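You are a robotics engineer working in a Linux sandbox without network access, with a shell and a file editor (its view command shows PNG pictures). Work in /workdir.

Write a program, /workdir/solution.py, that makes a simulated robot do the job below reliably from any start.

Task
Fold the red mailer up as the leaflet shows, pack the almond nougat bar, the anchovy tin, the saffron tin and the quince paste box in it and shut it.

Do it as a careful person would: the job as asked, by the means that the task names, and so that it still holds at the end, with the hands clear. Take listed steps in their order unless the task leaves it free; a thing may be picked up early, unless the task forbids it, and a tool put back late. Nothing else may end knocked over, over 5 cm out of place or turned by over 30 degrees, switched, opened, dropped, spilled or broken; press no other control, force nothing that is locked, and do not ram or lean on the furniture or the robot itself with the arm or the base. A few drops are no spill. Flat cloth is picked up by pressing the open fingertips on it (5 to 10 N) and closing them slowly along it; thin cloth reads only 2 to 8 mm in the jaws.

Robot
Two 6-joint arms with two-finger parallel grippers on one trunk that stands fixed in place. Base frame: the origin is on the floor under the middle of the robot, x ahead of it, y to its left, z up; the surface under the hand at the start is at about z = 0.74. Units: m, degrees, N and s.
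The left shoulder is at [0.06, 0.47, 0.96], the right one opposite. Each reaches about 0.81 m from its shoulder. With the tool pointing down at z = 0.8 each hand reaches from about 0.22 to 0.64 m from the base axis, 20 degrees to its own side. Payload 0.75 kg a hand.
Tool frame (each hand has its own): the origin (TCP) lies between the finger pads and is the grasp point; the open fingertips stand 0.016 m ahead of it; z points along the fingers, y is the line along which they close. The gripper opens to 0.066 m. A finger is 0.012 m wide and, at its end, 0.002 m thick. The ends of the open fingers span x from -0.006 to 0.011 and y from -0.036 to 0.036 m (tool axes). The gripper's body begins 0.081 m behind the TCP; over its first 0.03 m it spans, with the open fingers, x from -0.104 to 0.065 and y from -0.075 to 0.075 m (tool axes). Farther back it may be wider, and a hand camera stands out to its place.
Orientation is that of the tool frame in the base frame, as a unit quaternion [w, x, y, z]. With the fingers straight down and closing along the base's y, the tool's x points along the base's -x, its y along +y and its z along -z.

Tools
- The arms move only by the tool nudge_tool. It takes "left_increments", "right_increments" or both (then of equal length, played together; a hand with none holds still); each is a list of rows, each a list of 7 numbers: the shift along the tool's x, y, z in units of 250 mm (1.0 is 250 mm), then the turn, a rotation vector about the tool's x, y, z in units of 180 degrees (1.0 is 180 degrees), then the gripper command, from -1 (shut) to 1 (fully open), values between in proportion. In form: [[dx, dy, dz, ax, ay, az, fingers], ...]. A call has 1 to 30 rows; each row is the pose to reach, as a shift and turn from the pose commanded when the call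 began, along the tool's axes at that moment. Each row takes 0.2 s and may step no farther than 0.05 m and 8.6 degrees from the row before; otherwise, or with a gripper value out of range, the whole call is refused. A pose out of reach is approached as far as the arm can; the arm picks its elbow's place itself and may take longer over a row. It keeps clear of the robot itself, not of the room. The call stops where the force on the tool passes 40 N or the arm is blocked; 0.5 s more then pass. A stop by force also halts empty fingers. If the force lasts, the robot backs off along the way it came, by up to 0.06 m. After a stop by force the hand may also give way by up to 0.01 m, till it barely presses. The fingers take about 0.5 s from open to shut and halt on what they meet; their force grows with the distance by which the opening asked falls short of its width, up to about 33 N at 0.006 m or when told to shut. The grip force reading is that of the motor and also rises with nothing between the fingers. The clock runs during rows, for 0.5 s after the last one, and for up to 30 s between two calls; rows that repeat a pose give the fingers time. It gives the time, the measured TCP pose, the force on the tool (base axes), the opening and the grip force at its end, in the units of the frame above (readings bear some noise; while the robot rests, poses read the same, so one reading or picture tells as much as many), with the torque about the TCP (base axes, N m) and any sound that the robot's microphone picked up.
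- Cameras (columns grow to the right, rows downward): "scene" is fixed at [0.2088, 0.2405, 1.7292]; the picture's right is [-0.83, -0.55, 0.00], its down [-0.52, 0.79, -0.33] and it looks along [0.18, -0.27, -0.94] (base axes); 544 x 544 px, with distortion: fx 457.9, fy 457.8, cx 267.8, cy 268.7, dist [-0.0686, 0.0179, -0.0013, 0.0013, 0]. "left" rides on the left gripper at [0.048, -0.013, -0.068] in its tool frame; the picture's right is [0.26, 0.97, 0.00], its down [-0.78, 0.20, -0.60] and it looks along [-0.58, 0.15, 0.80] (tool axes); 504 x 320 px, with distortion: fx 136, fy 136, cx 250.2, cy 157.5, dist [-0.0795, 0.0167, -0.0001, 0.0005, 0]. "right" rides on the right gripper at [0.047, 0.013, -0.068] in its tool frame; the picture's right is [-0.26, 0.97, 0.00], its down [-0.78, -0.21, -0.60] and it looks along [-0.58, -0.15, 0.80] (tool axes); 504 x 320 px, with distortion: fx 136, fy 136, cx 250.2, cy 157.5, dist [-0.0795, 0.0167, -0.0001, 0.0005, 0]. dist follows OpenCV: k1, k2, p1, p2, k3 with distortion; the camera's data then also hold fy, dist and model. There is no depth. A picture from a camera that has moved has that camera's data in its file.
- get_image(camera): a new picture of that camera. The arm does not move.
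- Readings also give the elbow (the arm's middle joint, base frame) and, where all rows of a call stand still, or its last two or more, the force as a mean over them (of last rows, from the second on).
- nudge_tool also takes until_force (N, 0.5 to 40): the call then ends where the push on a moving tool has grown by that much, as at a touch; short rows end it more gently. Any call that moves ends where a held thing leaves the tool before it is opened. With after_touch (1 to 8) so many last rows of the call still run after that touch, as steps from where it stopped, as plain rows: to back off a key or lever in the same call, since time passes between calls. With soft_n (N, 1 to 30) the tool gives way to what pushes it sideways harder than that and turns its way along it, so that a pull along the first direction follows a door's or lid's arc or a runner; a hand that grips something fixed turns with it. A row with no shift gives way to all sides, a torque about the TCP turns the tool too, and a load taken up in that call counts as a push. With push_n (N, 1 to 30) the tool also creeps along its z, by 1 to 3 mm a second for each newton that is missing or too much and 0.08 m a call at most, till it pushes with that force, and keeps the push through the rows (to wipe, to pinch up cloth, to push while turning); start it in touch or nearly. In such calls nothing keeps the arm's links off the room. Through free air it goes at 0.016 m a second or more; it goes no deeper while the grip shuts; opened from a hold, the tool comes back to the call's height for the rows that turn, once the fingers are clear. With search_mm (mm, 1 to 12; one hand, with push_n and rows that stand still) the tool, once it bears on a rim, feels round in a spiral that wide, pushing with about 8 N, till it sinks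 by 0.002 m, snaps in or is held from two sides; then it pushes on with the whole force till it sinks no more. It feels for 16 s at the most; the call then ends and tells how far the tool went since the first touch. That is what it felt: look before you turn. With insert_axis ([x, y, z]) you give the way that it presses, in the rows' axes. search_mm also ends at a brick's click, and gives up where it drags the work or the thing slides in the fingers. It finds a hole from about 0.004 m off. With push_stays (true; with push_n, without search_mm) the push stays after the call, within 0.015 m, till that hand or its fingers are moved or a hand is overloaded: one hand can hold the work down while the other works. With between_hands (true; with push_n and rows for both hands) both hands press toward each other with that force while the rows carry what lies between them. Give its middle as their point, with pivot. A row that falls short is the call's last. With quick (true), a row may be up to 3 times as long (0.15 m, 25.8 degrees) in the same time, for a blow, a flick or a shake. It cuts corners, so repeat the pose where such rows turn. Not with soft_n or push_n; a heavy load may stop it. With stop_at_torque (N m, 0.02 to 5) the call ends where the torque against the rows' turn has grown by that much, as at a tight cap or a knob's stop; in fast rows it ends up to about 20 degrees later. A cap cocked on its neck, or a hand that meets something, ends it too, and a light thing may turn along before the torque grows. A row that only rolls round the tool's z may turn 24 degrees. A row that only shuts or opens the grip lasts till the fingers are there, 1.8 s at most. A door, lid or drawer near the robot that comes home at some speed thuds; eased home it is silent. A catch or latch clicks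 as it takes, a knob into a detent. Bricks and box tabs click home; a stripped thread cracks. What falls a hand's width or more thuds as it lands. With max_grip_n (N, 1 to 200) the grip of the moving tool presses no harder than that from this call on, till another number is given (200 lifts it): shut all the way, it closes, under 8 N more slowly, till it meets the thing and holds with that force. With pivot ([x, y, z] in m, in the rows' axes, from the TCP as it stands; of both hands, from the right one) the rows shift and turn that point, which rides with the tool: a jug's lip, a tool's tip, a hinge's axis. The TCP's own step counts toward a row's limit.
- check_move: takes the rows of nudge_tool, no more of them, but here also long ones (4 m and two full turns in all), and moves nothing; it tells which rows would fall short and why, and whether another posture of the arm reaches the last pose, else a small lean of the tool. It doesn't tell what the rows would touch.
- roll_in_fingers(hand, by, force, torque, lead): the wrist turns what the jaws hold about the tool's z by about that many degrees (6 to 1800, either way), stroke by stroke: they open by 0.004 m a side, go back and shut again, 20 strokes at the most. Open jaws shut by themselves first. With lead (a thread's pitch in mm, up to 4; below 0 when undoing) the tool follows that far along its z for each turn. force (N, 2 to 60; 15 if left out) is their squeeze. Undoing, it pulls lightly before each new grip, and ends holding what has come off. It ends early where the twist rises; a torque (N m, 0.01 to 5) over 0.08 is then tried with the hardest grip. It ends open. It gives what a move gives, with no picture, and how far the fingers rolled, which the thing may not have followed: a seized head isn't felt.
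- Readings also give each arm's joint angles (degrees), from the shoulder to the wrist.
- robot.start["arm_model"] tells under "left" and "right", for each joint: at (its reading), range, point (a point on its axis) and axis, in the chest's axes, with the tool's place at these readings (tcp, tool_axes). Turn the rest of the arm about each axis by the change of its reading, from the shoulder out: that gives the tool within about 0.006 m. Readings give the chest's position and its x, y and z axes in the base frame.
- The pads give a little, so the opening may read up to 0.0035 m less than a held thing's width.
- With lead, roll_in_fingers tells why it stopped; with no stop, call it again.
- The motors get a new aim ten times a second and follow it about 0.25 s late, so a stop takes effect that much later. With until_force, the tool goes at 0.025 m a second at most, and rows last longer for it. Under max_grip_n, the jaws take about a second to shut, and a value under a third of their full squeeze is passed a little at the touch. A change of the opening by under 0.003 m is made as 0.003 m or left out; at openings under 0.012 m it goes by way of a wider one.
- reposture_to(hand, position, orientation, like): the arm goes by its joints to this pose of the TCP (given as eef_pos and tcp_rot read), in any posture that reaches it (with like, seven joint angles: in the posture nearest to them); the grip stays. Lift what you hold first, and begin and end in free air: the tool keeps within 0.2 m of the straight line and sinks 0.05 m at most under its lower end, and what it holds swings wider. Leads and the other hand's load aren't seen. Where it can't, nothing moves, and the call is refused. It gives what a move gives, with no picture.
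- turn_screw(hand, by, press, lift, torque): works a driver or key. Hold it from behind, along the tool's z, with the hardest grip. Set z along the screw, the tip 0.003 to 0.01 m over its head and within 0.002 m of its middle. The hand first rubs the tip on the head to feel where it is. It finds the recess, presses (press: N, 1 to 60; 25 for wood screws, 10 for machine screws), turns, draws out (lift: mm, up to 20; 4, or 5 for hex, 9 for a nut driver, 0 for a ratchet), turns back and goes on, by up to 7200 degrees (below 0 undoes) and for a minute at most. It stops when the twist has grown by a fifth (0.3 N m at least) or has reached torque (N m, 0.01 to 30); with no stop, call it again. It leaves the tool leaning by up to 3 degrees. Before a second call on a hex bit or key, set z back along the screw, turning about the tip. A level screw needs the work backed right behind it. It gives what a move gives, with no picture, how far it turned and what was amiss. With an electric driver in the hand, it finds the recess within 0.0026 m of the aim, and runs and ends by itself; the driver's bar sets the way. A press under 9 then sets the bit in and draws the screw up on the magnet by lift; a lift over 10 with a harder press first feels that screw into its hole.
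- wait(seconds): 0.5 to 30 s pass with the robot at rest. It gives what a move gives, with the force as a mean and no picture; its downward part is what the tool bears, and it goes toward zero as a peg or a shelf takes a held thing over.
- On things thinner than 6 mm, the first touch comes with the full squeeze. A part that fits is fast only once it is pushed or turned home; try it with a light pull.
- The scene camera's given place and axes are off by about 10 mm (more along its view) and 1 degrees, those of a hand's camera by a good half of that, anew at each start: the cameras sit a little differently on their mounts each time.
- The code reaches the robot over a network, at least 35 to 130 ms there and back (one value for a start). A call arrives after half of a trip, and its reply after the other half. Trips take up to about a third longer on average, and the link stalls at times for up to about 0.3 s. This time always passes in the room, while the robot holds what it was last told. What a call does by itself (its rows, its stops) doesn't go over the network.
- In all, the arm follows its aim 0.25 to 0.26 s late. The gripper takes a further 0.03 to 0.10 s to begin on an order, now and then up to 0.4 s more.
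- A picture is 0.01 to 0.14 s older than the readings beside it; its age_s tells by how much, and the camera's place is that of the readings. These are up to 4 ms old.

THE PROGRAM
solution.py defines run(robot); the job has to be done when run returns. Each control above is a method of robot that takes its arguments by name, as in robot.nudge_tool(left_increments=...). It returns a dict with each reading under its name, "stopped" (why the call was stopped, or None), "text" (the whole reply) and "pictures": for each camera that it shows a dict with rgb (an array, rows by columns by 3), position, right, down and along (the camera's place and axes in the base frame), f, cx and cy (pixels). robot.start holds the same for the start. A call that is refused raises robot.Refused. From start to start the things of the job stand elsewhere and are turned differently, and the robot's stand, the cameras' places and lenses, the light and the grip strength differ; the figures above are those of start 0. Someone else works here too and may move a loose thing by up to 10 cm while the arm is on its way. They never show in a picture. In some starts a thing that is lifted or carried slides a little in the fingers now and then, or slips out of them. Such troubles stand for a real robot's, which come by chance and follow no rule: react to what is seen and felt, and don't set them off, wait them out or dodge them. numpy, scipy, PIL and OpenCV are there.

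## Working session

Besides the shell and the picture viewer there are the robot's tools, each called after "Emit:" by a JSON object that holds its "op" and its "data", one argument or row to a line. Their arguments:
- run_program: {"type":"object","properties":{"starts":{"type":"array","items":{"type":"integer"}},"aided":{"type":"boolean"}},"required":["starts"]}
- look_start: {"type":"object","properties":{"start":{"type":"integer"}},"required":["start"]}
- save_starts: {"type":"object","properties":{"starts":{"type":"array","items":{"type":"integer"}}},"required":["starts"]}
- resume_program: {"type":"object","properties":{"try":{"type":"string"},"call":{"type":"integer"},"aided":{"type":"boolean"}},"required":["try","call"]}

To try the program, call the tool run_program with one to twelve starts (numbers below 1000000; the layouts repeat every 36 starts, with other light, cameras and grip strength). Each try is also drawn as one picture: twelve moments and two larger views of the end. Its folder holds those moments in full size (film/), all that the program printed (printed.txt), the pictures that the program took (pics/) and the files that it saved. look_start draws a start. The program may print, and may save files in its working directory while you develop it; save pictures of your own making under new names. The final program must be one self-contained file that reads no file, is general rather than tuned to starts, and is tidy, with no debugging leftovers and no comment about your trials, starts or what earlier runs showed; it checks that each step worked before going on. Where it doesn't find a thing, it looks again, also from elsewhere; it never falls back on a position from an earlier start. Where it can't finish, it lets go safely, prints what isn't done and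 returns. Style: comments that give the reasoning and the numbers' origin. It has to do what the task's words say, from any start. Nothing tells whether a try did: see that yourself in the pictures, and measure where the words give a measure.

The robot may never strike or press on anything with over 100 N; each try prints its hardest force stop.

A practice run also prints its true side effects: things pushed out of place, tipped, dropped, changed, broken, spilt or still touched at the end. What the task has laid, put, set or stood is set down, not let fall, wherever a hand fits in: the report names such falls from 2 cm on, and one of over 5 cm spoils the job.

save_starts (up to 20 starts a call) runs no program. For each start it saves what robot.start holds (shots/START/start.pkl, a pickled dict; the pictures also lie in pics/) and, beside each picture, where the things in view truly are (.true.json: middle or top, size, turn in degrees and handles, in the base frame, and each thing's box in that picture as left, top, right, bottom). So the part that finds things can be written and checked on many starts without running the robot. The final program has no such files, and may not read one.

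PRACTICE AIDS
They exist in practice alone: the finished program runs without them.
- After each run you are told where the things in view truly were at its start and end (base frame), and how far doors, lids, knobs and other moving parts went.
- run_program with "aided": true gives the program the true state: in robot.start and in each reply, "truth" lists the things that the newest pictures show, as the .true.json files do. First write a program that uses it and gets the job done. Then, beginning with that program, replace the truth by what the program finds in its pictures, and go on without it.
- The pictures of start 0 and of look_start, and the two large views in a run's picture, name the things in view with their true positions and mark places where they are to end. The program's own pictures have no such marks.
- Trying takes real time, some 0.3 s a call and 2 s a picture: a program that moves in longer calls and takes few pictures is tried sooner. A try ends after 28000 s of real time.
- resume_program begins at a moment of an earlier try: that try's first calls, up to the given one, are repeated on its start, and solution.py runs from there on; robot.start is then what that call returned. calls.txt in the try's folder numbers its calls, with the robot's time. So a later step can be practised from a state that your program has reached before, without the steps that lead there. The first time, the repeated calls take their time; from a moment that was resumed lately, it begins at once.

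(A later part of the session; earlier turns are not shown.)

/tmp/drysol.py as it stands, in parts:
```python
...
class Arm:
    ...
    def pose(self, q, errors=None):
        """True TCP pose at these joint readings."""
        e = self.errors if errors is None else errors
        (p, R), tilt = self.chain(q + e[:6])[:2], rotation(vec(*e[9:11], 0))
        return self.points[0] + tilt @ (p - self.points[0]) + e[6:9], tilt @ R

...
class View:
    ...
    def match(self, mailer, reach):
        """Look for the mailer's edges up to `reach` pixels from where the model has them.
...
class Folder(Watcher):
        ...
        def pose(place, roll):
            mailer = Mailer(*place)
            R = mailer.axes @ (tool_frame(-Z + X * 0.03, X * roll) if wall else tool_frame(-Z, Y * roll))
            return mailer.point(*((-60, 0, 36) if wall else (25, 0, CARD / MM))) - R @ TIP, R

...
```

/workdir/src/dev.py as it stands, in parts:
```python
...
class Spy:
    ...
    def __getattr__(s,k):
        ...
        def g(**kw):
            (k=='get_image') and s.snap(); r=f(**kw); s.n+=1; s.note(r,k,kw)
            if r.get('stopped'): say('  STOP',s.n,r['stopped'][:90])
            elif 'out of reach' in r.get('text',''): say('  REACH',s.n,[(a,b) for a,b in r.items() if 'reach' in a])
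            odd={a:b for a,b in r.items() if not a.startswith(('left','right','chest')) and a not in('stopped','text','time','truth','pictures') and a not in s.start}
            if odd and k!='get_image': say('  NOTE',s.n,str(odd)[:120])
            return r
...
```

```bash
cd /workdir; for s in 36 41; do echo == $s; cut -c1-190 runs/045_start$s/dev.txt | sed 's/the force on the tool passed its limit//; s/(the readings.*//'; done
```

```text
== 36
#0 settle_in t=0
  calibrated (14, np.float64(0.55))
  #36  box 0.350 0.148 10 err 7 -0 -1 ag 0.00 
#36 look_over_table tray t=73
  #43 tray 0.94 at 0.426 -0.265 156 err 8 -2 -1 z [0.74, 0.753] tilt 0
  #43 almond 0.86 at 0.333 -0.228 68 err 6 -3 1 z [0.744, 0.761] tilt 0
  #43 anchovy 0.94 at 0.403 -0.258 68 err 4 -3 1 z [0.744, 0.761] tilt 0
  #43 quince 0.97 at 0.512 -0.258 156 err 4 -3 -1 z [0.744, 0.761] tilt 0
  #43 saffron 0.90 at 0.478 -0.334 156 err 3 -1 -1 z [0.744, 0.76] tilt 0
#43 raise_wall back t=84
  #47 hold_down box 0.350 0.148 10 err 7 -1 -1 ag 0.74 
 >49 lift_ear back 
  #52 peel box 0.350 0.148 10 err 8 1 -1 ag 0.80 
  #61 lift_ear box 0.349 0.148 10 err 8 0 -0 ag 0.78 LBE 27/27
 >61 fold_wall back [0.42, 0.17, -17.0] 
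  #79 survey box 0.414 0.176 -18 err 5 -1 -0 ag 0.92 back 86/86, LBE 4/4
#79 raise_wall front t=181
  #83 hold_down box 0.414 0.176 -18 err 7 -2 -0 ag 0.79 RBE -10/-10
 >85 lift_ear front 
  #89 peel box 0.414 0.176 -18 err 6 -0 -0 ag 0.61 
  #98 lift_ear box 0.412 0.176 -17 err 7 -0 -1 ag 0.77 LFE 27/27
 >98 fold_wall front [0.41, 0.17, -5.0] 
  #116 survey box 0.416 0.181 0 err 5 0 -1 ag 0.88 front 86/86, back 82/82, LFE 4/4
#116 fold_in left back ear t=280
  #120 hold_down box 0.416 0.181 0 err 8 -1 -1 ag 0.80 RFE -6/-4
  #134 survey box 0.415 0.181 0 err 5 -1 -0 ag 0.85 
#134 fold_in left front ear t=317
  #146 survey box 0.416 0.181 0 err 5 -1 -1 ag 0.83 LFE 94/95
#146 lock_side left t=346
 >146 lift_flap left 
  #150 peel box 0.416 0.181 0 err 7 -0 -1 ag 0.73 
  #159 lift_flap box 0.416 0.181 0 err 6 1 -0 ag 0.71 LO 6/3, LR 1/7
 >159 raise_flap left 
  #167 survey box 0.416 0.181 0 err 6 -1 -1 ag 0.77 LO 46/37, LR -5/10
 >167 roll_flap left 
  STOP 170 stopped in row 14 (left hand):  at 44 N (the reading
  NOTE 170 {'stops so far': '1, the hardest at 44 N', 'stopped in row 14 (left hand)': ' at 4
  FAILED 170 Failed('stopped in row 14 (left hand):  at 44 N 
#170 recover t=401
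  NOTE 171 {'stops so far': '1, the hardest at 44 N'}
  NOTE 172 {'stops so far': '1, the hardest at 44 N'}
  NOTE 173 {'stops so far': '1, the hardest at 44 N'}
  NOTE 174 {'stops so far': '1, the hardest at 44 N'}
  NOTE 175 {'stops so far': '1, the hardest at 44 N'}
  NOTE 176 {'stops so far': '1, the hardest at 44 N'}
  #178 survey box 0.431 0.172 -3 err 7 -3 -1 ag 0.67 front 84/95, back 85/86, LBE 94/94, LO 48/47, LR 8/3, LI -9/0
#178 lock_side left t=416
 >178 drag [0.412, 0.17, -4.0] 
  NOTE 179 {'stops so far': '1, the hardest at 44 N'}
  NOTE 180 {'stops so far': '1, the hardest at 44 N'}
  #181 drag box 0.431 0.172 -3 err 8 -2 -1 ag 0.65 front 84/95
  NOTE 182 {'stops so far': '1, the hardest at 44 N'}
  NOTE 183 {'stops so far': '1, the hardest at 44 N'}
  NOTE 184 {'stops so far': '1, the hardest at 44 N'}
  NOTE 185 {'stops so far': '1, the hardest at 44 N'}
  NOTE 186 {'stops so far': '1, the hardest at 44 N'}
  NOTE 187 {'stops so far': '1, the hardest at 44 N'}
  #189 survey box 0.413 0.171 -4 err 7 -2 -0 ag 0.69 front 85/98, back 83/84, LI -9/0
  NOTE 190 {'stops so far': '1, the hardest at 44 N'}
  NOTE 191 {'stops so far': '1, the hardest at 44 N'}
  #193 hold_down box 0.413 0.171 -4 err 7 -2 -1 ag 0.75 LI -9/0, RR -0/7
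  NOTE 194 {'stops so far': '1, the hardest at 44 N'}
  NOTE 195 {'stops so far': '1, the hardest at 44 N'}
 >195 roll_flap left 
  NOTE 196 {'stops so far': '1, the hardest at 44 N'}
  NOTE 197 {'stops so far': '1, the hardest at 44 N'}
  NOTE 198 {'stops so far': '1, the hardest at 44 N'}
  NOTE 199 {'stops so far': '1, the hardest at 44 N'}
  NOTE 200 {'stops so far': '1, the hardest at 44 N'}
  NOTE 201 {'stops so far': '1, the hardest at 44 N'}
  NOTE 202 {'stops so far': '1, the hardest at 44 N'}
  NOTE 203 {'stops so far': '1, the hardest at 44 N'}
  NOTE 204 {'stops so far': '1, the hardest at 44 N'}
  NOTE 205 {'stops so far': '1, the hardest at 44 N'}
  NOTE 206 {'stops so far': '1, the hardest at 44 N'}
  NOTE 207 {'stops so far': '1, the hardest at 44 N'}
  NOTE 208 {'stops so far': '1, the hardest at 44 N'}
  NOTE 209 {'stops so far': '1, the hardest at 44 N'}
  NOTE 210 {'stops so far': '1, the hardest at 44 N'}
  NOTE 211 {'stops so far': '1, the hardest at 44 N'}
  NOTE 212 {'stops so far': '1, the hardest at 44 N'}
  NOTE 213 {'stops so far': '1, the hardest at 44 N'}
  NOTE 214 {'stops so far': '1, the hardest at 44 N'}
  NOTE 215 {'stops so far': '1, the hardest at 44 N'}
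  NOTE 216 {'stops so far': '1, the hardest at 44 N'}
  NOTE 217 {'stops so far': '1, the hardest at 44 N'}
  #219 survey box 0.427 0.163 -6 err 6 -2 -0 ag 0.70 LFE 89/92, LR 2/10, LI 3/-5
#219 lock_side left t=492
 >219 drag [0.412, 0.17, -4.0] 
  NOTE 220 {'stops so far': '1, the hardest at 44 N'}
  NOTE 221 {'stops so far': '1, the hardest at 44 N'}
  NOTE 222 {'stops so far': '1, the hardest at 44 N'}
  NOTE 223 {'stops so far': '1, the hardest at 44 N'}
  NOTE 224 {'stops so far': '1, the hardest at 44 N'}
  #225 drag box 0.427 0.163 -6 err 7 -2 -1 ag 0.84 LR 2/10
  NOTE 226 {'stops so far': '1, the hardest at 44 N'}
  NOTE 227 {'stops so far': '1, the hardest at 44 N'}
  NOTE 228 {'stops so far': '1, the hardest at 44 N'}
  NOTE 229 {'stops so far': '1, the hardest at 44 N'}
  NOTE 230 {'stops so far': '1, the hardest at 44 N'}
  NOTE 231 {'stops so far': '1, the hardest at 44 N'}
  #233 survey box 0.415 0.170 -4 err 5 -1 -1 ag 0.87 back 80/80, LR 2/11, LI 3/-4
  NOTE 234 {'stops so far': '1, the hardest at 44 N'}
  NOTE 235 {'stops so far': '1, the hardest at 44 N'}
  #237 hold_down box 0.415 0.170 -4 err 8 -2 -1 ag 0.78 LR 2/11, LI 3/-4
  NOTE 238 {'stops so far': '1, the hardest at 44 N'}
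  NOTE 239 {'stops so far': '1, the hardest at 44 N'}
 >239 roll_flap left 
  NOTE 240 {'stops so far': '1, the hardest at 44 N'}
  NOTE 241 {'stops so far': '1, the hardest at 44 N'}
  NOTE 242 {'stops so far': '1, the hardest at 44 N'}
  NOTE 243 {'stops so far': '1, the hardest at 44 N'}
  NOTE 244 {'stops so far': '1, the hardest at 44 N'}
  NOTE 245 {'stops so far': '1, the hardest at 44 N'}
  NOTE 246 {'stops so far': '1, the hardest at 44 N'}
  NOTE 247 {'stops so far': '1, the hardest at 44 N'}
  NOTE 248 {'stops so far': '1, the hardest at 44 N'}
  NOTE 249 {'stops so far': '1, the hardest at 44 N'}
  NOTE 250 {'stops so far': '1, the hardest at 44 N'}
  NOTE 251 {'stops so far': '1, the hardest at 44 N'}
  STOP 252 stopped in row 5 (left hand): the held thing left the tool; the commanded pose is now the 
  NOTE 252 {'stops so far': '1, the hardest at 44 N', 'stopped in row 5 (left hand)': 'the held thing left the tool; the commanded 
  NOTE 253 {'stops so far': '1, the hardest at 44 N'}
  NOTE 254 {'stops so far': '1, the hardest at 44 N'}
  NOTE 255 {'stops so far': '1, the hardest at 44 N'}
  NOTE 256 {'stops so far': '1, the hardest at 44 N'}
  STOP 257 stopped in row 3 (left hand): the held thing left the tool; the commanded pose is now the 
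  NOTE 257 {'stops so far': '1, the hardest at 44 N', 'stopped in row 3 (left hand)': 'the held thing left the tool; the commanded 
  NOTE 258 {'stops so far': '1, the hardest at 44 N'}
  NOTE 259 {'stops so far': '1, the hardest at 44 N'}
  NOTE 260 {'stops so far': '1, the hardest at 44 N'}
  NOTE 261 {'stops so far': '1, the hardest at 44 N'}
  NOTE 262 {'stops so far': '1, the hardest at 44 N'}
  NOTE 263 {'stops so far': '1, the hardest at 44 N'}
  #265 survey box 0.418 0.170 -5 err 6 -1 -1 ag 0.78 LR 32/42, LI 71/58
#265 lock_side left t=583
 >265 roll_flap left 
  NOTE 266 {'stops so far': '1, the hardest at 44 N'}
  NOTE 267 {'stops so far': '1, the hardest at 44 N'}
  NOTE 268 {'stops so far': '1, the hardest at 44 N'}
  NOTE 269 {'stops so far': '1, the hardest at 44 N'}
  NOTE 270 {'stops so far': '1, the hardest at 44 N'}
  NOTE 271 {'stops so far': '1, the hardest at 44 N'}
  NOTE 272 {'stops so far': '1, the hardest at 44 N'}
  NOTE 273 {'stops so far': '1, the hardest at 44 N'}
  NOTE 274 {'stops so far': '1, the hardest at 44 N'}
  NOTE 275 {'stops so far': '1, the hardest at 44 N'}
  NOTE 276 {'stops so far': '1, the hardest at 44 N'}
  NOTE 277 {'stops so far': '1, the hardest at 44 N'}
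  NOTE 278 {'stops so far': '1, the hardest at 44 N'}
  NOTE 279 {'stops so far': '1, the hardest at 44 N'}
  NOTE 280 {'stops so far': '1, the hardest at 44 N'}
  NOTE 281 {'stops so far': '1, the hardest at 44 N'}
  NOTE 282 {'stops so far': '1, the hardest at 44 N'}
  NOTE 283 {'stops so far': '1, the hardest at 44 N'}
  NOTE 284 {'stops so far': '1, the hardest at 44 N'}
  NOTE 285 {'stops so far': '1, the hardest at 44 N'}
  NOTE 286 {'stops so far': '1, the hardest at 44 N'}
  NOTE 287 {'stops so far': '1, the hardest at 44 N'}
  #289 survey box 0.418 0.170 -5 err 6 0 -1 ag 0.77 LFE 92/92, LR 31/43, LI 69/59
#289 lock_side left t=631
 >289 raise_flap left 
  NOTE 290 {'stops so far': '1, the hardest at 44 N'}
  NOTE 291 {'stops so far': '1, the hardest at 44 N'}
  NOTE 292 {'stops so far': '1, the hardest at 44 N'}
  NOTE 293 {'stops so far': '1, the hardest at 44 N'}
  NOTE 294 {'stops so far': '1, the hardest at 44 N'}
  NOTE 295 {'stops so far': '1, the hardest at 44 N'}
  #297 survey box 0.418 0.170 -5 err 5 -1 -1 ag 0.79 LR 31/53, LI 69/27
#297 finish t=653
  NOTE 298 {'stops so far': '1, the hardest at 44 N'}
  NOTE 299 {'stops so far': '1, the hardest at 44 N'}
  NOTE 300 {'stops so far': '1, the hardest at 44 N'}
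  NOTE 301 {'stops so far': '1, the hardest at 44 N'}
  NOTE 302 {'stops so far': '1, the hardest at 44 N'}
  NOTE 303 {'stops so far': '1, the hardest at 44 N'}
RESULT ['locking the left side'] t 668.9
real 2814 cpu 61
== 41
#0 settle_in t=0
  calibrated (14, np.float64(0.31))
  #36  box 0.344 0.061 10 err 2 -3 -1 ag 0.00 
#36 look_over_table tray t=73
  #43 tray 0.94 at 0.487 -0.297 164 err -2 -5 -1 z [0.74, 0.753] tilt 0
  #43 almond 0.95 at 0.394 -0.270 76 err -1 -4 1 z [0.744, 0.761] tilt 0
  #43 anchovy 0.90 at 0.470 -0.291 72 err 0 -4 -3 z [0.744, 0.761] tilt 0
  #43 quince 0.90 at 0.580 -0.278 164 err 3 -5 -1 z [0.744, 0.761] tilt 0
  #43 saffron 0.87 at 0.555 -0.358 164 err 0 -4 -1 z [0.744, 0.76] tilt 0
#43 raise_wall back t=84
  #47 hold_down box 0.344 0.061 10 err 1 -3 -1 ag 0.77 
 >49 lift_ear back 
  #52 peel box 0.344 0.061 10 err 3 -2 -1 ag 0.77 
  #61 lift_ear box 0.343 0.060 10 err 3 -1 -1 ag 0.80 LBE 25/24
 >61 fold_wall back [0.42, 0.17, -17.0] 
  #79 survey box 0.422 0.179 -17 err -0 -3 -1 ag 0.90 back 86/86, LBE 4/4
#79 raise_wall front t=189
  #83 hold_down box 0.422 0.179 -17 err 2 -4 -1 ag 0.81 RBE -10/-10
 >85 lift_ear front 
  #89 peel box 0.421 0.179 -17 err 2 -3 -1 ag 0.64 
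  #98 lift_ear box 0.419 0.178 -17 err 2 -3 -0 ag 0.78 LFE 28/27
 >98 fold_wall front [0.41, 0.17, -5.0] 
  #116 survey box 0.423 0.180 2 err -0 -3 -0 ag 0.86 front 86/87, back 82/82, LFE 4/3
#116 fold_in left back ear t=289
  #120 hold_down box 0.423 0.180 2 err 3 -3 -1 ag 0.77 RFE -6/-5
  #134 survey box 0.422 0.180 2 err -0 -3 -0 ag 0.79 
#134 fold_in left front ear t=326
  #146 survey box 0.423 0.180 2 err -1 -3 -0 ag 0.78 
#146 lock_side left t=360
 >146 lift_flap left 
  #150 peel box 0.423 0.180 2 err 2 -2 -0 ag 0.74 LFE 93/94
  #159 lift_flap box 0.422 0.180 2 err 2 -2 0 ag 0.75 LO 5/4, LR 2/2
#159 lock_side left t=384
 >159 drag [0.412, 0.17, -4.0] 
  #165 drag box 0.422 0.179 2 err 3 -4 -0 ag 0.46 back 85/86, LBE 91/89
  #173 survey box 0.411 0.173 -3 err 1 -3 -1 ag 0.78 back 84/83
  #177 hold_down box 0.411 0.173 -3 err 2 -4 -1 ag 0.75 
 >179 lift_flap left 
  #182 peel box 0.411 0.173 -3 err 2 -2 -1 ag 0.71 
  #191 lift_flap box 0.411 0.172 -3 err 2 -2 -1 ag 0.71 
#191 lock_side left t=443
 >191 lift_flap left 
  #194 peel box 0.411 0.172 -3 err 1 -1 -1 ag 0.76 
  #203 lift_flap box 0.411 0.172 -3 err 2 -1 -1 ag 0.72 LO 8/4
 >203 raise_flap left 
  #211 survey box 0.412 0.172 -3 err 2 -5 -1 ag 0.73 LR -1/10
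 >211 roll_flap left 
  STOP 214 stopped in row 13 (left hand):  at 41 N (the reading
  NOTE 214 {'stops so far': '1, the hardest at 41 N', 'stopped in row 13 (left hand)': ' at 4
  FAILED 214 Failed('stopped in row 13 (left hand):  at 41 N 
#214 recover t=495
  NOTE 215 {'stops so far': '1, the hardest at 41 N'}
  NOTE 216 {'stops so far': '1, the hardest at 41 N'}
  NOTE 217 {'stops so far': '1, the hardest at 41 N'}
  NOTE 218 {'stops so far': '1, the hardest at 41 N'}
  NOTE 219 {'stops so far': '1, the hardest at 41 N'}
  NOTE 220 {'stops so far': '1, the hardest at 41 N'}
  #222 survey box 0.422 0.164 -6 err 1 -4 -0 ag 0.84 LO 47/46, LR 1/5, LI 2/1
#222 lock_side left t=510
  NOTE 223 {'stops so far': '1, the hardest at 41 N'}
  NOTE 224 {'stops so far': '1, the hardest at 41 N'}
  #226 hold_down box 0.422 0.164 -6 err 2 -3 -0 ag 0.78 
  NOTE 227 {'stops so far': '1, the hardest at 41 N'}
  NOTE 228 {'stops so far': '1, the hardest at 41 N'}
 >228 roll_flap left 
  NOTE 229 {'stops so far': '1, the hardest at 41 N'}
  NOTE 230 {'stops so far': '1, the hardest at 41 N'}
  NOTE 231 {'stops so far': '1, the hardest at 41 N'}
  NOTE 232 {'stops so far': '1, the hardest at 41 N'}
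  NOTE 233 {'stops so far': '1, the hardest at 41 N'}
  NOTE 234 {'stops so far': '1, the hardest at 41 N'}
  NOTE 235 {'stops so far': '1, the hardest at 41 N'}
  NOTE 236 {'stops so far': '1, the hardest at 41 N'}
  NOTE 237 {'stops so far': '1, the hardest at 41 N'}
  NOTE 238 {'stops so far': '1, the hardest at 41 N'}
  NOTE 239 {'stops so far': '1, the hardest at 41 N'}
  NOTE 240 {'stops so far': '1, the hardest at 41 N'}
  NOTE 241 {'stops so far': '1, the hardest at 41 N'}
  NOTE 242 {'stops so far': '1, the hardest at 41 N'}
  NOTE 243 {'stops so far': '1, the hardest at 41 N'}
  NOTE 244 {'stops so far': '1, the hardest at 41 N'}
  NOTE 245 {'stops so far': '1, the hardest at 41 N'}
  NOTE 246 {'stops so far': '1, the hardest at 41 N'}
  NOTE 247 {'stops so far': '1, the hardest at 41 N'}
  NOTE 248 {'stops so far': '1, the hardest at 41 N'}
  NOTE 249 {'stops so far': '1, the hardest at 41 N'}
  NOTE 250 {'stops so far': '1, the hardest at 41 N'}
  #252 survey box 0.422 0.164 -6 err 2 -5 -1 ag 0.70 LR -1/3, LI 10/11
#252 lock_side left t=572
 >252 roll_flap left 
  NOTE 253 {'stops so far': '1, the hardest at 41 N'}
  NOTE 254 {'stops so far': '1, the hardest at 41 N'}
  NOTE 255 {'stops so far': '1, the hardest at 41 N'}
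  NOTE 256 {'stops so far': '1, the hardest at 41 N'}
  NOTE 257 {'stops so far': '1, the hardest at 41 N'}
  NOTE 258 {'stops so far': '1, the hardest at 41 N'}
  NOTE 259 {'stops so far': '1, the hardest at 41 N'}
  NOTE 260 {'stops so far': '1, the hardest at 41 N'}
  NOTE 261 {'stops so far': '1, the hardest at 41 N'}
  NOTE 262 {'stops so far': '1, the hardest at 41 N'}
  NOTE 263 {'stops so far': '1, the hardest at 41 N'}
  NOTE 264 {'stops so far': '1, the hardest at 41 N'}
  NOTE 265 {'stops so far': '1, the hardest at 41 N'}
  NOTE 266 {'stops so far': '1, the hardest at 41 N'}
  NOTE 267 {'stops so far': '1, the hardest at 41 N'}
  NOTE 268 {'stops so far': '1, the hardest at 41 N'}
  NOTE 269 {'stops so far': '1, the hardest at 41 N'}
  NOTE 270 {'stops so far': '1, the hardest at 41 N'}
  NOTE 271 {'stops so far': '1, the hardest at 41 N'}
  NOTE 272 {'stops so far': '1, the hardest at 41 N'}
  NOTE 273 {'stops so far': '1, the hardest at 41 N'}
  NOTE 274 {'stops so far': '1, the hardest at 41 N'}
  #276 survey box 0.422 0.164 -6 err 1 -5 -0 ag 0.66 
#276 finish t=628
  NOTE 277 {'stops so far': '1, the hardest at 41 N'}
  NOTE 278 {'stops so far': '1, the hardest at 41 N'}
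  NOTE 279 {'stops so far': '1, the hardest at 41 N'}
  NOTE 280 {'stops so far': '1, the hardest at 41 N'}
  NOTE 281 {'stops so far': '1, the hardest at 41 N'}
  NOTE 282 {'stops so far': '1, the hardest at 41 N'}
RESULT ['locking the left side'] t 648.7
real 2458 cpu 62
```

```bash
cd /workdir && sed -i "s/and a not in s.start}/and a not in s.start and not a.startswith('stop')}/" src/dev.py && cat > tr.sh <<'E'
#!/bin/bash
# tr.sh RUN START [FROM [TO]]: compact trace
f=$(ls -d /workdir/runs/$1*start$2)/dev.txt
grep -v "NOTE.*stops so far': '[^']*'}$" $f | grep -v "NOTE.*stopped in row" | sed 's/the force on the tool passed its limit//; s/(the reading.*//; s/; the commanded pose.*//; s/stopped in //; s/ box / /; s/z \[0.744, 0.76[01]*\] tilt 0//' | awk -v a=${3:-0} -v b=${4:-99999} '{ if (match($0,/[#>][0-9]+/)) n=substr($0,RSTART+1,RLENGTH-1)+0; if (n>=a && n<=b) print }' | cut -c1-170
E
chmod +x tr.sh; for s in 49 43; do echo == $s; ./tr.sh 045 $s 44; done
```

```text
== 49
  #47 hold_down 0.406 0.235 8 err 2 -4 -0 ag 0.75 
 >49 lift_ear back 
  #52 peel 0.406 0.234 8 err 3 -3 -0 ag 0.85 
  #61 lift_ear 0.404 0.232 8 err 4 -2 0 ag 0.82 LBE 27/26
 >61 fold_wall back [0.42, 0.209, -17.0] 
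  #79 survey 0.423 0.215 -17 err 0 -4 -0 ag 0.91 back 87/87, LBE 4/4
#79 raise_wall front t=185
  #83 hold_down 0.423 0.215 -17 err 1 -3 -0 ag 0.79 RBE -11/-13
 >85 lift_ear front 
  #89 peel 0.423 0.215 -17 err 2 -3 -1 ag 0.67 
  #98 lift_ear 0.422 0.215 -17 err 2 -4 -0 ag 0.79 LFE 26/25
 >98 fold_wall front [0.41, 0.209, -5.0] 
  #116 survey 0.420 0.222 -1 err 1 -4 -0 ag 0.91 front 86/87, back 82/83, LFE 4/4
#116 fold_in left back ear t=285
  #120 hold_down 0.420 0.222 -1 err 2 -3 -0 ag 0.79 RFE -8/-15
  #134 survey 0.418 0.222 0 err 1 -4 -1 ag 0.81 RFE -8/-17
#134 fold_in left front ear t=322
  #146 survey 0.419 0.222 -1 err 1 -4 -0 ag 0.82 LFE 93/93, RFE -8/-17
#146 lock_side left t=350
 >146 lift_flap left 
  #150 peel 0.419 0.222 -1 err 2 -4 -0 ag 0.74 LBE 92/92, RFE -8/-17
  #159 lift_flap 0.418 0.221 -1 err 2 -3 0 ag 0.73 LO 6/0, LR 1/8
#159 lock_side left t=374
 >159 lift_flap left 
  #162 peel 0.418 0.221 -1 err 2 -2 0 ag 0.69 LR 1/9
  #171 lift_flap 0.418 0.221 0 err 2 -2 -1 ag 0.71 LR 1/7
 >171 raise_flap left 
  #179 survey 0.418 0.221 -1 err 2 -5 0 ag 0.79 LO 46/26, LR -5/22, LI -1/11
#179 lock_side left t=412
 >179 raise_flap left 
  #187 survey 0.418 0.221 -1 err 1 -5 0 ag 0.80 LO 50/50, LR 17/18, LI 2/2, RFE -8/-15
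 >187 roll_flap left 
  NOTE 193 {'heard': 'click, click'}
  #197 survey 0.418 0.220 -1 err 2 -5 0 ag 0.72 LFE 90/93, LO 90/89, LR 80/81, RFE -8/-15
#197 fold_in right back ear t=462
 >197 drag [0.415, 0.209, -10.638] [0.415, 0.209, -182.0] [0.415, 0.114, -182.0] 
  #204 drag 0.418 0.220 -1 err 0 -5 -1 ag 0.83 back 88/90, LI 99/100, RFE -8/-15
  #213 survey 0.415 0.117 -182 err -5 -1 -2 ag 0.44 front 89/90
  #216 survey 0.415 0.117 -182 err 1 -4 -0 ag 0.52 
  #220 hold_down 0.415 0.117 -182 err 1 -5 0 ag 0.52 
  #234 survey 0.417 0.118 -183 err 1 -4 -1 ag 0.72 back 91/90
#234 fold_in right front ear t=550
  #246 survey 0.413 0.117 -181 err -0 -4 -0 ag 0.74 
#246 lock_side right t=577
 >246 lift_flap right 
  #250 peel 0.413 0.117 -181 err 1 -2 -0 ag 0.83 RFE 94/95
  #260 lift_flap 0.411 0.117 -180 err 2 -3 -1 ag 0.81 LBE 90/90, RR 16/12, RI 3/3
 >260 raise_flap right 
  #268 survey 0.411 0.117 -180 err 2 -5 -0 ag 0.71 RR 18/19, RI 5/5
 >268 roll_flap right 
  #292 survey 0.411 0.118 -181 err 3 -6 0 ag 0.72 RO 90/87, RR 79/45
#292 lock_side right t=669
 >292 roll_flap right 
  NOTE 296 {'heard': 'click, click'}
  #302 survey 0.412 0.118 -181 err 2 -6 0 ag 0.82 
#302 fold_in right wing t=694
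  #314 survey 0.413 0.118 -181 err -1 -5 -0 ag 0.74 RW 91/91
#314 fold_in left wing t=725
 >314 drag [0.415, 0.15, -171.436] [0.415, 0.15, -5.0] [0.35, 0.055, -5.0] 
  #321 drag 0.413 0.118 -181 err -0 -5 -1 ag 0.67 RFE 90/90, RI 100/100
  #332 survey 0.349 0.055 -5 err 2 -5 -0 ag 0.83 
  #336 hold_down 0.349 0.055 -5 err 1 -2 -0 ag 0.85 
  #350 survey 0.325 0.067 8 err -0 -3 -0 ag 0.76 LW 6/67
#350 fold_in left wing t=805
 >350 drag [0.35, 0.055, -5.0] 
  #357 drag 0.325 0.067 8 err 11 -3 -1 ag 0.35 LW 6/68
  #365 survey 0.347 0.058 -4 err 4 -5 -0 ag 0.70 LW 6/69
  #369 hold_down 0.347 0.058 -4 err 1 -3 -0 ag 0.70 LW 6/70
  #383 survey 0.346 0.058 -4 err 1 -4 -0 ag 0.81 
#383 fold_in left wing t=869
  #395 survey 0.346 0.058 -4 err 1 -5 -0 ag 0.79 LW 89/94
#395 fold_tuck_flap t=897
  #399 open_lid 0.346 0.058 -4 err 1 -3 -1 ag 0.68 
  #406 survey 0.345 0.059 -4 err 2 -5 0 ag 0.82 back 89/90
#406 pack_in anchovy tin t=929
  #413 anchovy 0.86 at 0.482 -0.218 152 err 1 -5 -3 
  #415 anchovy 0.90 at 0.479 -0.217 156 err -2 -4 1 
snap Can't pickle <class '<run_path>.Arm'>: import of module '<run_path>' failed
snap Can't pickle <class '<run_path>.Arm'>: import of module '<run_path>' failed
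snap Can't pickle <class '<run_path>.Arm'>: import of module '<run_path>' failed
snap Can't pickle <class '<run_path>.Arm'>: import of module '<run_path>' failed
snap Can't pickle <class '<run_path>.Arm'>: import of module '<run_path>' failed
  #422 carry 0.345 0.059 -4 err 1 -4 -0 ag 0.75 lid -51/-50, tuck 81/80
snap Can't pickle <class '<run_path>.Arm'>: import of module '<run_path>' failed
snap Can't pickle <class '<run_path>.Arm'>: import of module '<run_path>' failed
  #424 carry 0.345 0.059 -4 err 1 -4 -0 ag 0.33 
  FAILED 424 Failed("the mailer isn't where it was") ['pack_in:1667', 'pack:1534', 'carry:1564', 'look:933']
snap Can't pickle <class '<run_path>.Arm'>: import of module '<run_path>' failed
#424 recover t=961
 >424 put_back 
snap Can't pickle <class '<run_path>.Arm'>: import of module '<run_path>' failed
snap Can't pickle <class '<run_path>.Arm'>: import of module '<run_path>' failed
snap Can't pickle <class '<run_path>.Arm'>: import of module '<run_path>' failed
snap Can't pickle <class '<run_path>.Arm'>: import of module '<run_path>' failed
snap Can't pickle <class '<run_path>.Arm'>: import of module '<run_path>' failed
snap Can't pickle <class '<run_path>.Arm'>: import of module '<run_path>' failed
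snap Can't pickle <class '<run_path>.Arm'>: import of module '<run_path>' failed
snap Can't pickle <class '<run_path>.Arm'>: import of module '<run_path>' failed
  #432 survey 0.367 0.009 3 err 2 -5 1 ag 0.82 LW 89/97
snap Can't pickle <class '<run_path>.Arm'>: import of module '<run_path>' failed
snap Can't pickle <class '<run_path>.Arm'>: import of module '<run_path>' failed
snap Can't pickle <class '<run_path>.Arm'>: import of module '<run_path>' failed
  #435 survey 0.367 0.009 3 err 2 -6 1 ag 0.75 LW 89/98, RW 72/74
snap Can't pickle <class '<run_path>.Arm'>: import of module '<run_path>' failed
#435 pack_in anchovy tin t=981
 >435 drag [0.35, 0.055, -5.0] 
snap Can't pickle <class '<run_path>.Arm'>: import of module '<run_path>' failed
snap Can't pickle <class '<run_path>.Arm'>: import of module '<run_path>' failed
snap Can't pickle <class '<run_path>.Arm'>: import of module '<run_path>' failed
  #438 drag 0.367 0.009 3 err 1 -4 0 ag 0.52 
snap Can't pickle <class '<run_path>.Arm'>: import of module '<run_path>' failed
snap Can't pickle <class '<run_path>.Arm'>: import of module '<run_path>' failed
snap Can't pickle <class '<run_path>.Arm'>: import of module '<run_path>' failed
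snap Can't pickle <class '<run_path>.Arm'>: import of module '<run_path>' failed
snap Can't pickle <class '<run_path>.Arm'>: import of module '<run_path>' failed
snap Can't pickle <class '<run_path>.Arm'>: import of module '<run_path>' failed
snap Can't pickle <class '<run_path>.Arm'>: import of module '<run_path>' failed
snap Can't pickle <class '<run_path>.Arm'>: import of module '<run_path>' failed
  #446 survey 0.350 0.058 -5 err 3 -5 -1 ag 0.80 LW 89/97
 >446 look_over_table anchovy tin 
snap Can't pickle <class '<run_path>.Arm'>: import of module '<run_path>' failed
snap Can't pickle <class '<run_path>.Arm'>: import of module '<run_path>' failed
snap Can't pickle <class '<run_path>.Arm'>: import of module '<run_path>' failed
snap Can't pickle <class '<run_path>.Arm'>: import of module '<run_path>' failed
snap Can't pickle <class '<run_path>.Arm'>: import of module '<run_path>' failed
snap Can't pickle <class '<run_path>.Arm'>: import of module '<run_path>' failed
snap Can't pickle <class '<run_path>.Arm'>: import of module '<run_path>' failed
  #453 tray 0.94 at 0.490 -0.205 64 err 1 -10 -1 z [0.74, 0.753] tilt 0
  #453 almond 0.92 at 0.448 -0.288 156 err 0 -4 1 
  #453 anchovy 0.75 at 0.482 -0.218 156 err 2 -2 1 
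  #453 quince 0.63 at 0.488 -0.106 64 err 3 -1 -1 
  #453 saffron 0.69 at 0.563 -0.143 64 err 2 -2 -1 
snap Can't pickle <class '<run_path>.Arm'>: import of module '<run_path>' failed
snap Can't pickle <class '<run_path>.Arm'>: import of module '<run_path>' failed
snap Can't pickle <class '<run_path>.Arm'>: import of module '<run_path>' failed
snap Can't pickle <class '<run_path>.Arm'>: import of module '<run_path>' failed
  #457 anchovy 0.89 at 0.481 -0.220 152 err 1 -4 -3 
snap Can't pickle <class '<run_path>.Arm'>: import of module '<run_path>' failed
snap Can't pickle <class '<run_path>.Arm'>: import of module '<run_path>' failed
  #459 anchovy 0.90 at 0.479 -0.219 152 err -1 -3 -3 
snap Can't pickle <class '<run_path>.Arm'>: import of module '<run_path>' failed
snap Can't pickle <class '<run_path>.Arm'>: import of module '<run_path>' failed
snap Can't pickle <class '<run_path>.Arm'>: import of module '<run_path>' failed
snap Can't pickle <class '<run_path>.Arm'>: import of module '<run_path>' failed
snap Can't pickle <class '<run_path>.Arm'>: import of module '<run_path>' failed
snap Can't pickle <class '<run_path>.Arm'>: import of module '<run_path>' failed
snap Can't pickle <class '<run_path>.Arm'>: import of module '<run_path>' failed
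  #466 carry 0.350 0.058 -5 err 2 -2 -1 ag 0.74 
snap Can't pickle <class '<run_path>.Arm'>: import of module '<run_path>' failed
snap Can't pickle <class '<run_path>.Arm'>: import of module '<run_path>' failed
  #468 carry 0.350 0.058 -5 err 2 -2 -1 ag 0.31 LW 89/99
  FAILED 468 Failed("the mailer isn't where it was") ['pack_in:1667', 'pack:1534', 'carry:1564', 'look:933']
snap Can't pickle <class '<run_path>.Arm'>: import of module '<run_path>' failed
#468 recover t=1038
 >468 put_back 
snap Can't pickle <class '<run_path>.Arm'>: import of module '<run_path>' failed
snap Can't pickle <class '<run_path>.Arm'>: import of module '<run_path>' failed
snap Can't pickle <class '<run_path>.Arm'>: import of module '<run_path>' failed
snap Can't pickle <class '<run_path>.Arm'>: import of module '<run_path>' failed
snap Can't pickle <class '<run_path>.Arm'>: import of module '<run_path>' failed
snap Can't pickle <class '<run_path>.Arm'>: import of module '<run_path>' failed
snap Can't pickle <class '<run_path>.Arm'>: import of module '<run_path>' failed
snap Can't pickle <class '<run_path>.Arm'>: import of module '<run_path>' failed
  #476 survey 0.365 -0.040 -7 TILT 49 err 21 -9 -0 ag 0.30 lid -50/-80, LW 89/98
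snap Can't pickle <class '<run_path>.Arm'>: import of module '<run_path>' failed
snap Can't pickle <class '<run_path>.Arm'>: import of module '<run_path>' failed
snap Can't pickle <class '<run_path>.Arm'>: import of module '<run_path>' failed
  #479 survey 0.365 -0.040 -7 TILT 49 err 24 -7 -1 ag 0.36 lid -50/-110, LW 89/97
snap Can't pickle <class '<run_path>.Arm'>: import of module '<run_path>' failed
snap Can't pickle <class '<run_path>.Arm'>: import of module '<run_path>' failed
snap Can't pickle <class '<run_path>.Arm'>: import of module '<run_path>' failed
  #482 survey 0.365 -0.040 -7 TILT 49 err 24 -6 -1 ag 0.42 lid -50/-108
snap Can't pickle <class '<run_path>.Arm'>: import of module '<run_path>' failed
#482 pack_in anchovy tin t=1064
 >482 drag [0.35, 0.055, -5.0] 
snap Can't pickle <class '<run_path>.Arm'>: import of module '<run_path>' failed
snap Can't pickle <class '<run_path>.Arm'>: import of module '<run_path>' failed
snap Can't pickle <class '<run_path>.Arm'>: import of module '<run_path>' failed
  #485 drag 0.365 -0.040 -7 TILT 49 err 24 -6 -1 ag 0.29 lid -50/-108
  FAILED 485 Failed("the mailer isn't where it was") ['pack_in:1666', 'bring_to:1626', 'drag:1055', 'look:933']
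snap Can't pickle <class '<run_path>.Arm'>: import of module '<run_path>' failed
#485 recover t=1071
snap Can't pickle <class '<run_path>.Arm'>: import of module '<run_path>' failed
snap Can't pickle <class '<run_path>.Arm'>: import of module '<run_path>' failed
snap Can't pickle <class '<run_path>.Arm'>: import of module '<run_path>' failed
snap Can't pickle <class '<run_path>.Arm'>: import of module '<run_path>' failed
snap Can't pickle <class '<run_path>.Arm'>: import of module '<run_path>' failed
snap Can't pickle <class '<run_path>.Arm'>: import of module '<run_path>' failed
  #491 survey 0.365 -0.040 -7 TILT 49 err 23 -9 -0 ag 0.41 lid -50/-111
snap Can't pickle <class '<run_path>.Arm'>: import of module '<run_path>' failed
snap Can't pickle <class '<run_path>.Arm'>: import of module '<run_path>' failed
snap Can't pickle <class '<run_path>.Arm'>: import of module '<run_path>' failed
  #494 survey 0.365 -0.040 -7 TILT 49 err 23 -7 -0 ag 0.43 lid -50/-112
snap Can't pickle <class '<run_path>.Arm'>: import of module '<run_path>' failed
snap Can't pickle <class '<run_path>.Arm'>: import of module '<run_path>' failed
snap Can't pickle <class '<run_path>.Arm'>: import of module '<run_path>' failed
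  #497 survey 0.365 -0.040 -7 TILT 49 err 25 -5 -2 ag 0.47 lid -50/-109
snap Can't pickle <class '<run_path>.Arm'>: import of module '<run_path>' failed
#497 finish t=1088
snap Can't pickle <class '<run_path>.Arm'>: import of module '<run_path>' failed
snap Can't pickle <class '<run_path>.Arm'>: import of module '<run_path>' failed
snap Can't pickle <class '<run_path>.Arm'>: import of module '<run_path>' failed
snap Can't pickle <class '<run_path>.Arm'>: import of module '<run_path>' failed
RESULT ['packing the anchovy tin'] t 1100.2
snap Can't pickle <class '<run_path>.Arm'>: import of module '<run_path>' failed
real 4302 cpu 119
== 43
  #72  0.253 0.152 -1 err -4 2 0 ag 0.00 
#72 look_over_table tray t=144
  #79 tray 0.87 at 0.316 -0.216 0 err 1 -2 -1 z [0.74, 0.753] tilt 0
  #79 almond 0.87 at 0.216 -0.211 92 err -1 4 1 
  #79 anchovy 0.79 at 0.292 -0.212 92 err -3 2 1 
  #79 quince 0.94 at 0.392 -0.166 0 err -2 4 -1 
  #79 saffron 0.73 at 0.394 -0.252 0 err -2 2 -1 
#79 raise_wall back t=154
 >79 drag [0.32, 0.17, 0.0] 
  #82 drag 0.253 0.152 -1 err -5 1 0 ag 0.76 
  #91 survey 0.310 0.156 1 err -4 3 0 ag 0.95 
  #95 hold_down 0.310 0.156 1 err -4 2 -0 ag 0.82 
 >97 lift_ear back 
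  #100 peel 0.310 0.156 1 err -2 2 0 ag 0.83 
  #109 lift_ear 0.308 0.156 1 err -2 2 1 ag 0.74 LBE 26/26
 >109 fold_wall back [0.42, 0.17, -17.0] 
  #127 survey 0.428 0.162 -16 err -5 2 1 ag 0.91 back 86/86, LBE 4/3
#127 raise_wall front t=274
  #131 hold_down 0.428 0.162 -16 err -5 2 0 ag 0.81 RBE -9/-11
 >133 lift_ear front 
  #137 peel 0.428 0.162 -16 err -5 2 0 ag 0.68 
  #146 lift_ear 0.426 0.162 -15 err -4 3 -0 ag 0.76 LFE 28/29
 >146 fold_wall front [0.41, 0.17, -5.0] 
  #164 survey 0.424 0.168 -1 err -5 2 0 ag 0.90 front 87/88, back 81/82, LFE 4/3
#164 fold_in left back ear t=374
  #168 hold_down 0.424 0.168 -1 err -5 2 0 ag 0.88 RFE -10/-10
  #182 survey 0.422 0.168 0 err -5 2 -0 ag 0.84 
#182 fold_in left front ear t=411
  #194 survey 0.424 0.168 -1 err -5 2 0 ag 0.85 LFE 92/93
#194 lock_side left t=440
 >194 lift_flap left 
  #198 peel 0.424 0.168 -1 err -4 3 0 ag 0.57 LBE 92/93
  #207 lift_flap 0.423 0.168 -1 err -3 3 1 ag 0.76 LR 8/2
#207 lock_side left t=464
 >207 lift_flap left 
  #210 peel 0.423 0.168 -1 err -4 3 1 ag 0.77 LR 8/2
  #219 lift_flap 0.423 0.168 -1 err -4 3 1 ag 0.77 LO 2/3
#219 lock_side left t=484
 >219 lift_flap left 
  #222 peel 0.423 0.168 -1 err -3 3 1 ag 0.72 
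  #231 lift_flap 0.423 0.168 -1 err -3 4 1 ag 0.70 
 >231 raise_flap left 
  #239 survey 0.424 0.168 -1 err -5 2 0 ag 0.78 LO 46/39, LR -1/12
 >239 roll_flap left 
  STOP 252 row 10 (left hand): the held thing left the tool
  STOP 257 row 4 (left hand): the held thing left the tool
  #265 survey 0.436 0.163 -4 err -5 2 1 ag 0.73 LFE 90/95, LO 90/87, LR 75/42
#265 lock_side left t=577
 >265 drag [0.412, 0.17, -4.0] 
  #271 drag 0.436 0.163 -4 err -4 2 -0 ag 0.65 front 86/85, back 85/86, LR 75/42, LI 104/60
  #279 survey 0.424 0.168 -4 err -4 1 0 ag 0.82 LBE 90/93, LR 75/41, LI 104/60
  #283 hold_down 0.424 0.168 -4 err -4 2 0 ag 0.80 LR 75/41
 >285 roll_flap left 
  STOP 294 row 10 (left hand): the held thing left the tool
  STOP 300 row 2 (left hand): the held thing left the tool
  STOP 304 row 10 (left hand): the held thing left the tool
  #312 survey 0.427 0.165 -5 err -5 2 1 ag 0.67 LR 78/88
#312 fold_in right back ear t=666
 >312 drag [0.415, 0.17, -14.395] [0.415, 0.17, -182.0] [0.415, 0.1, -182.0] 
  #319 drag 0.427 0.165 -5 err -8 2 -0 ag 0.71 back 84/90, LI 101/100
  #328 survey 0.425 0.092 -182 err -3 3 1 ag 0.46 front 88/90, back 84/90
  #331 survey 0.425 0.092 -182 err -3 2 1 ag 0.42 back 84/90
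  #334 survey 0.425 0.092 -182 err -3 0 1 ag 0.44 back 84/90
  #338 hold_down 0.425 0.092 -182 err -4 1 1 ag 0.43 back 84/90
  #352 survey 0.427 0.094 -183 err -3 3 0 ag 0.83 back 90/90
#352 fold_in right front ear t=758
  #364 survey 0.421 0.093 -181 err -0 3 2 ag 0.44 front 84/90, back 84/90
  #370 survey 0.421 0.093 -181 err -3 2 1 ag 0.43 front 84/90, RFE 94/94, RBE 94/95
  #373 survey 0.421 0.093 -181 err -4 2 1 ag 0.49 front 84/90
#373 lock_side right t=806
  #377 hold_down 0.421 0.093 -181 err -1 1 1 ag 0.40 front 84/90
 >379 lift_flap right 
  #383 peel 0.421 0.093 -181 err 1 3 2 ag 0.48 front 84/90
  NOTE 390 {'heard': 'click, click'}
  #392 lift_flap 0.422 0.094 -181 err -3 2 0 ag 0.79 front 87/90, RR 6/10, RI 12/4
 >392 raise_flap right 
  #400 survey 0.422 0.095 -182 err -5 2 0 ag 0.59 back 88/90, RR 9/24, RI 15/3
 >400 roll_flap right 
  STOP 414 row 6 (left hand): the held thing left the tool
  #419 survey 0.421 0.097 -182 err -6 2 0 ag 0.80 front 89/90, RBE 90/95, RR 80/40
#419 lock_side right t=900
 >419 roll_flap right 
  STOP 428 row 4 (left hand): the held thing left the tool
  STOP 433 row 4 (left hand): the held thing left the tool
  STOP 438 row 4 (left hand): the held thing left the tool
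  #446 survey 0.424 0.096 -183 err -6 3 0 ag 0.80 RR 82/80
#446 fold_in right wing t=955
  #458 survey 0.449 0.106 -197 err -5 1 0 ag 0.77 back 91/90, RW 5/7
#458 fold_in right wing t=988
 >458 drag [0.415, 0.1, -182.0] 
  #465 drag 0.448 0.106 -197 err 12 -8 -1 ag 0.58 RFE 90/90, RI 98/100
  FAILED 465 Failed("the left hand can't reach [0.51  0.083 0.864]") ['fold_in:1645', 'bring_to:1626', 'drag:1061', 'go:250']
#465 recover t=1006
  #472 survey 0.446 0.109 -196 TILT 22 err -10 6 0 ag 0.31 lid 0/-28, tuck -0/8, RW 3/-1, RO 90/90
  #475 survey 0.460 0.105 -196 err -3 1 1 ag 0.85 
#475 fold_in right wing t=1019
 >475 drag [0.415, 0.1, -182.0] 
  FAILED 476 Failed("the left hand can't reach [0.516 0.09  0.886]") ['fold_in:1645', 'bring_to:1626', 'drag:1054', 'go:250']
#476 recover t=1023
  #482 survey 0.460 0.105 -196 err -3 1 1 ag 0.85 
#482 fold_in right wing t=1030
 >482 drag [0.415, 0.1, -182.0] 
  FAILED 483 Failed("the left hand can't reach [0.517 0.09  0.886]") ['fold_in:1645', 'bring_to:1626', 'drag:1054', 'go:250']
#483 finish t=1034
RESULT ['folding the right wing in'] t 1041.5
real 4434 cpu 115
```

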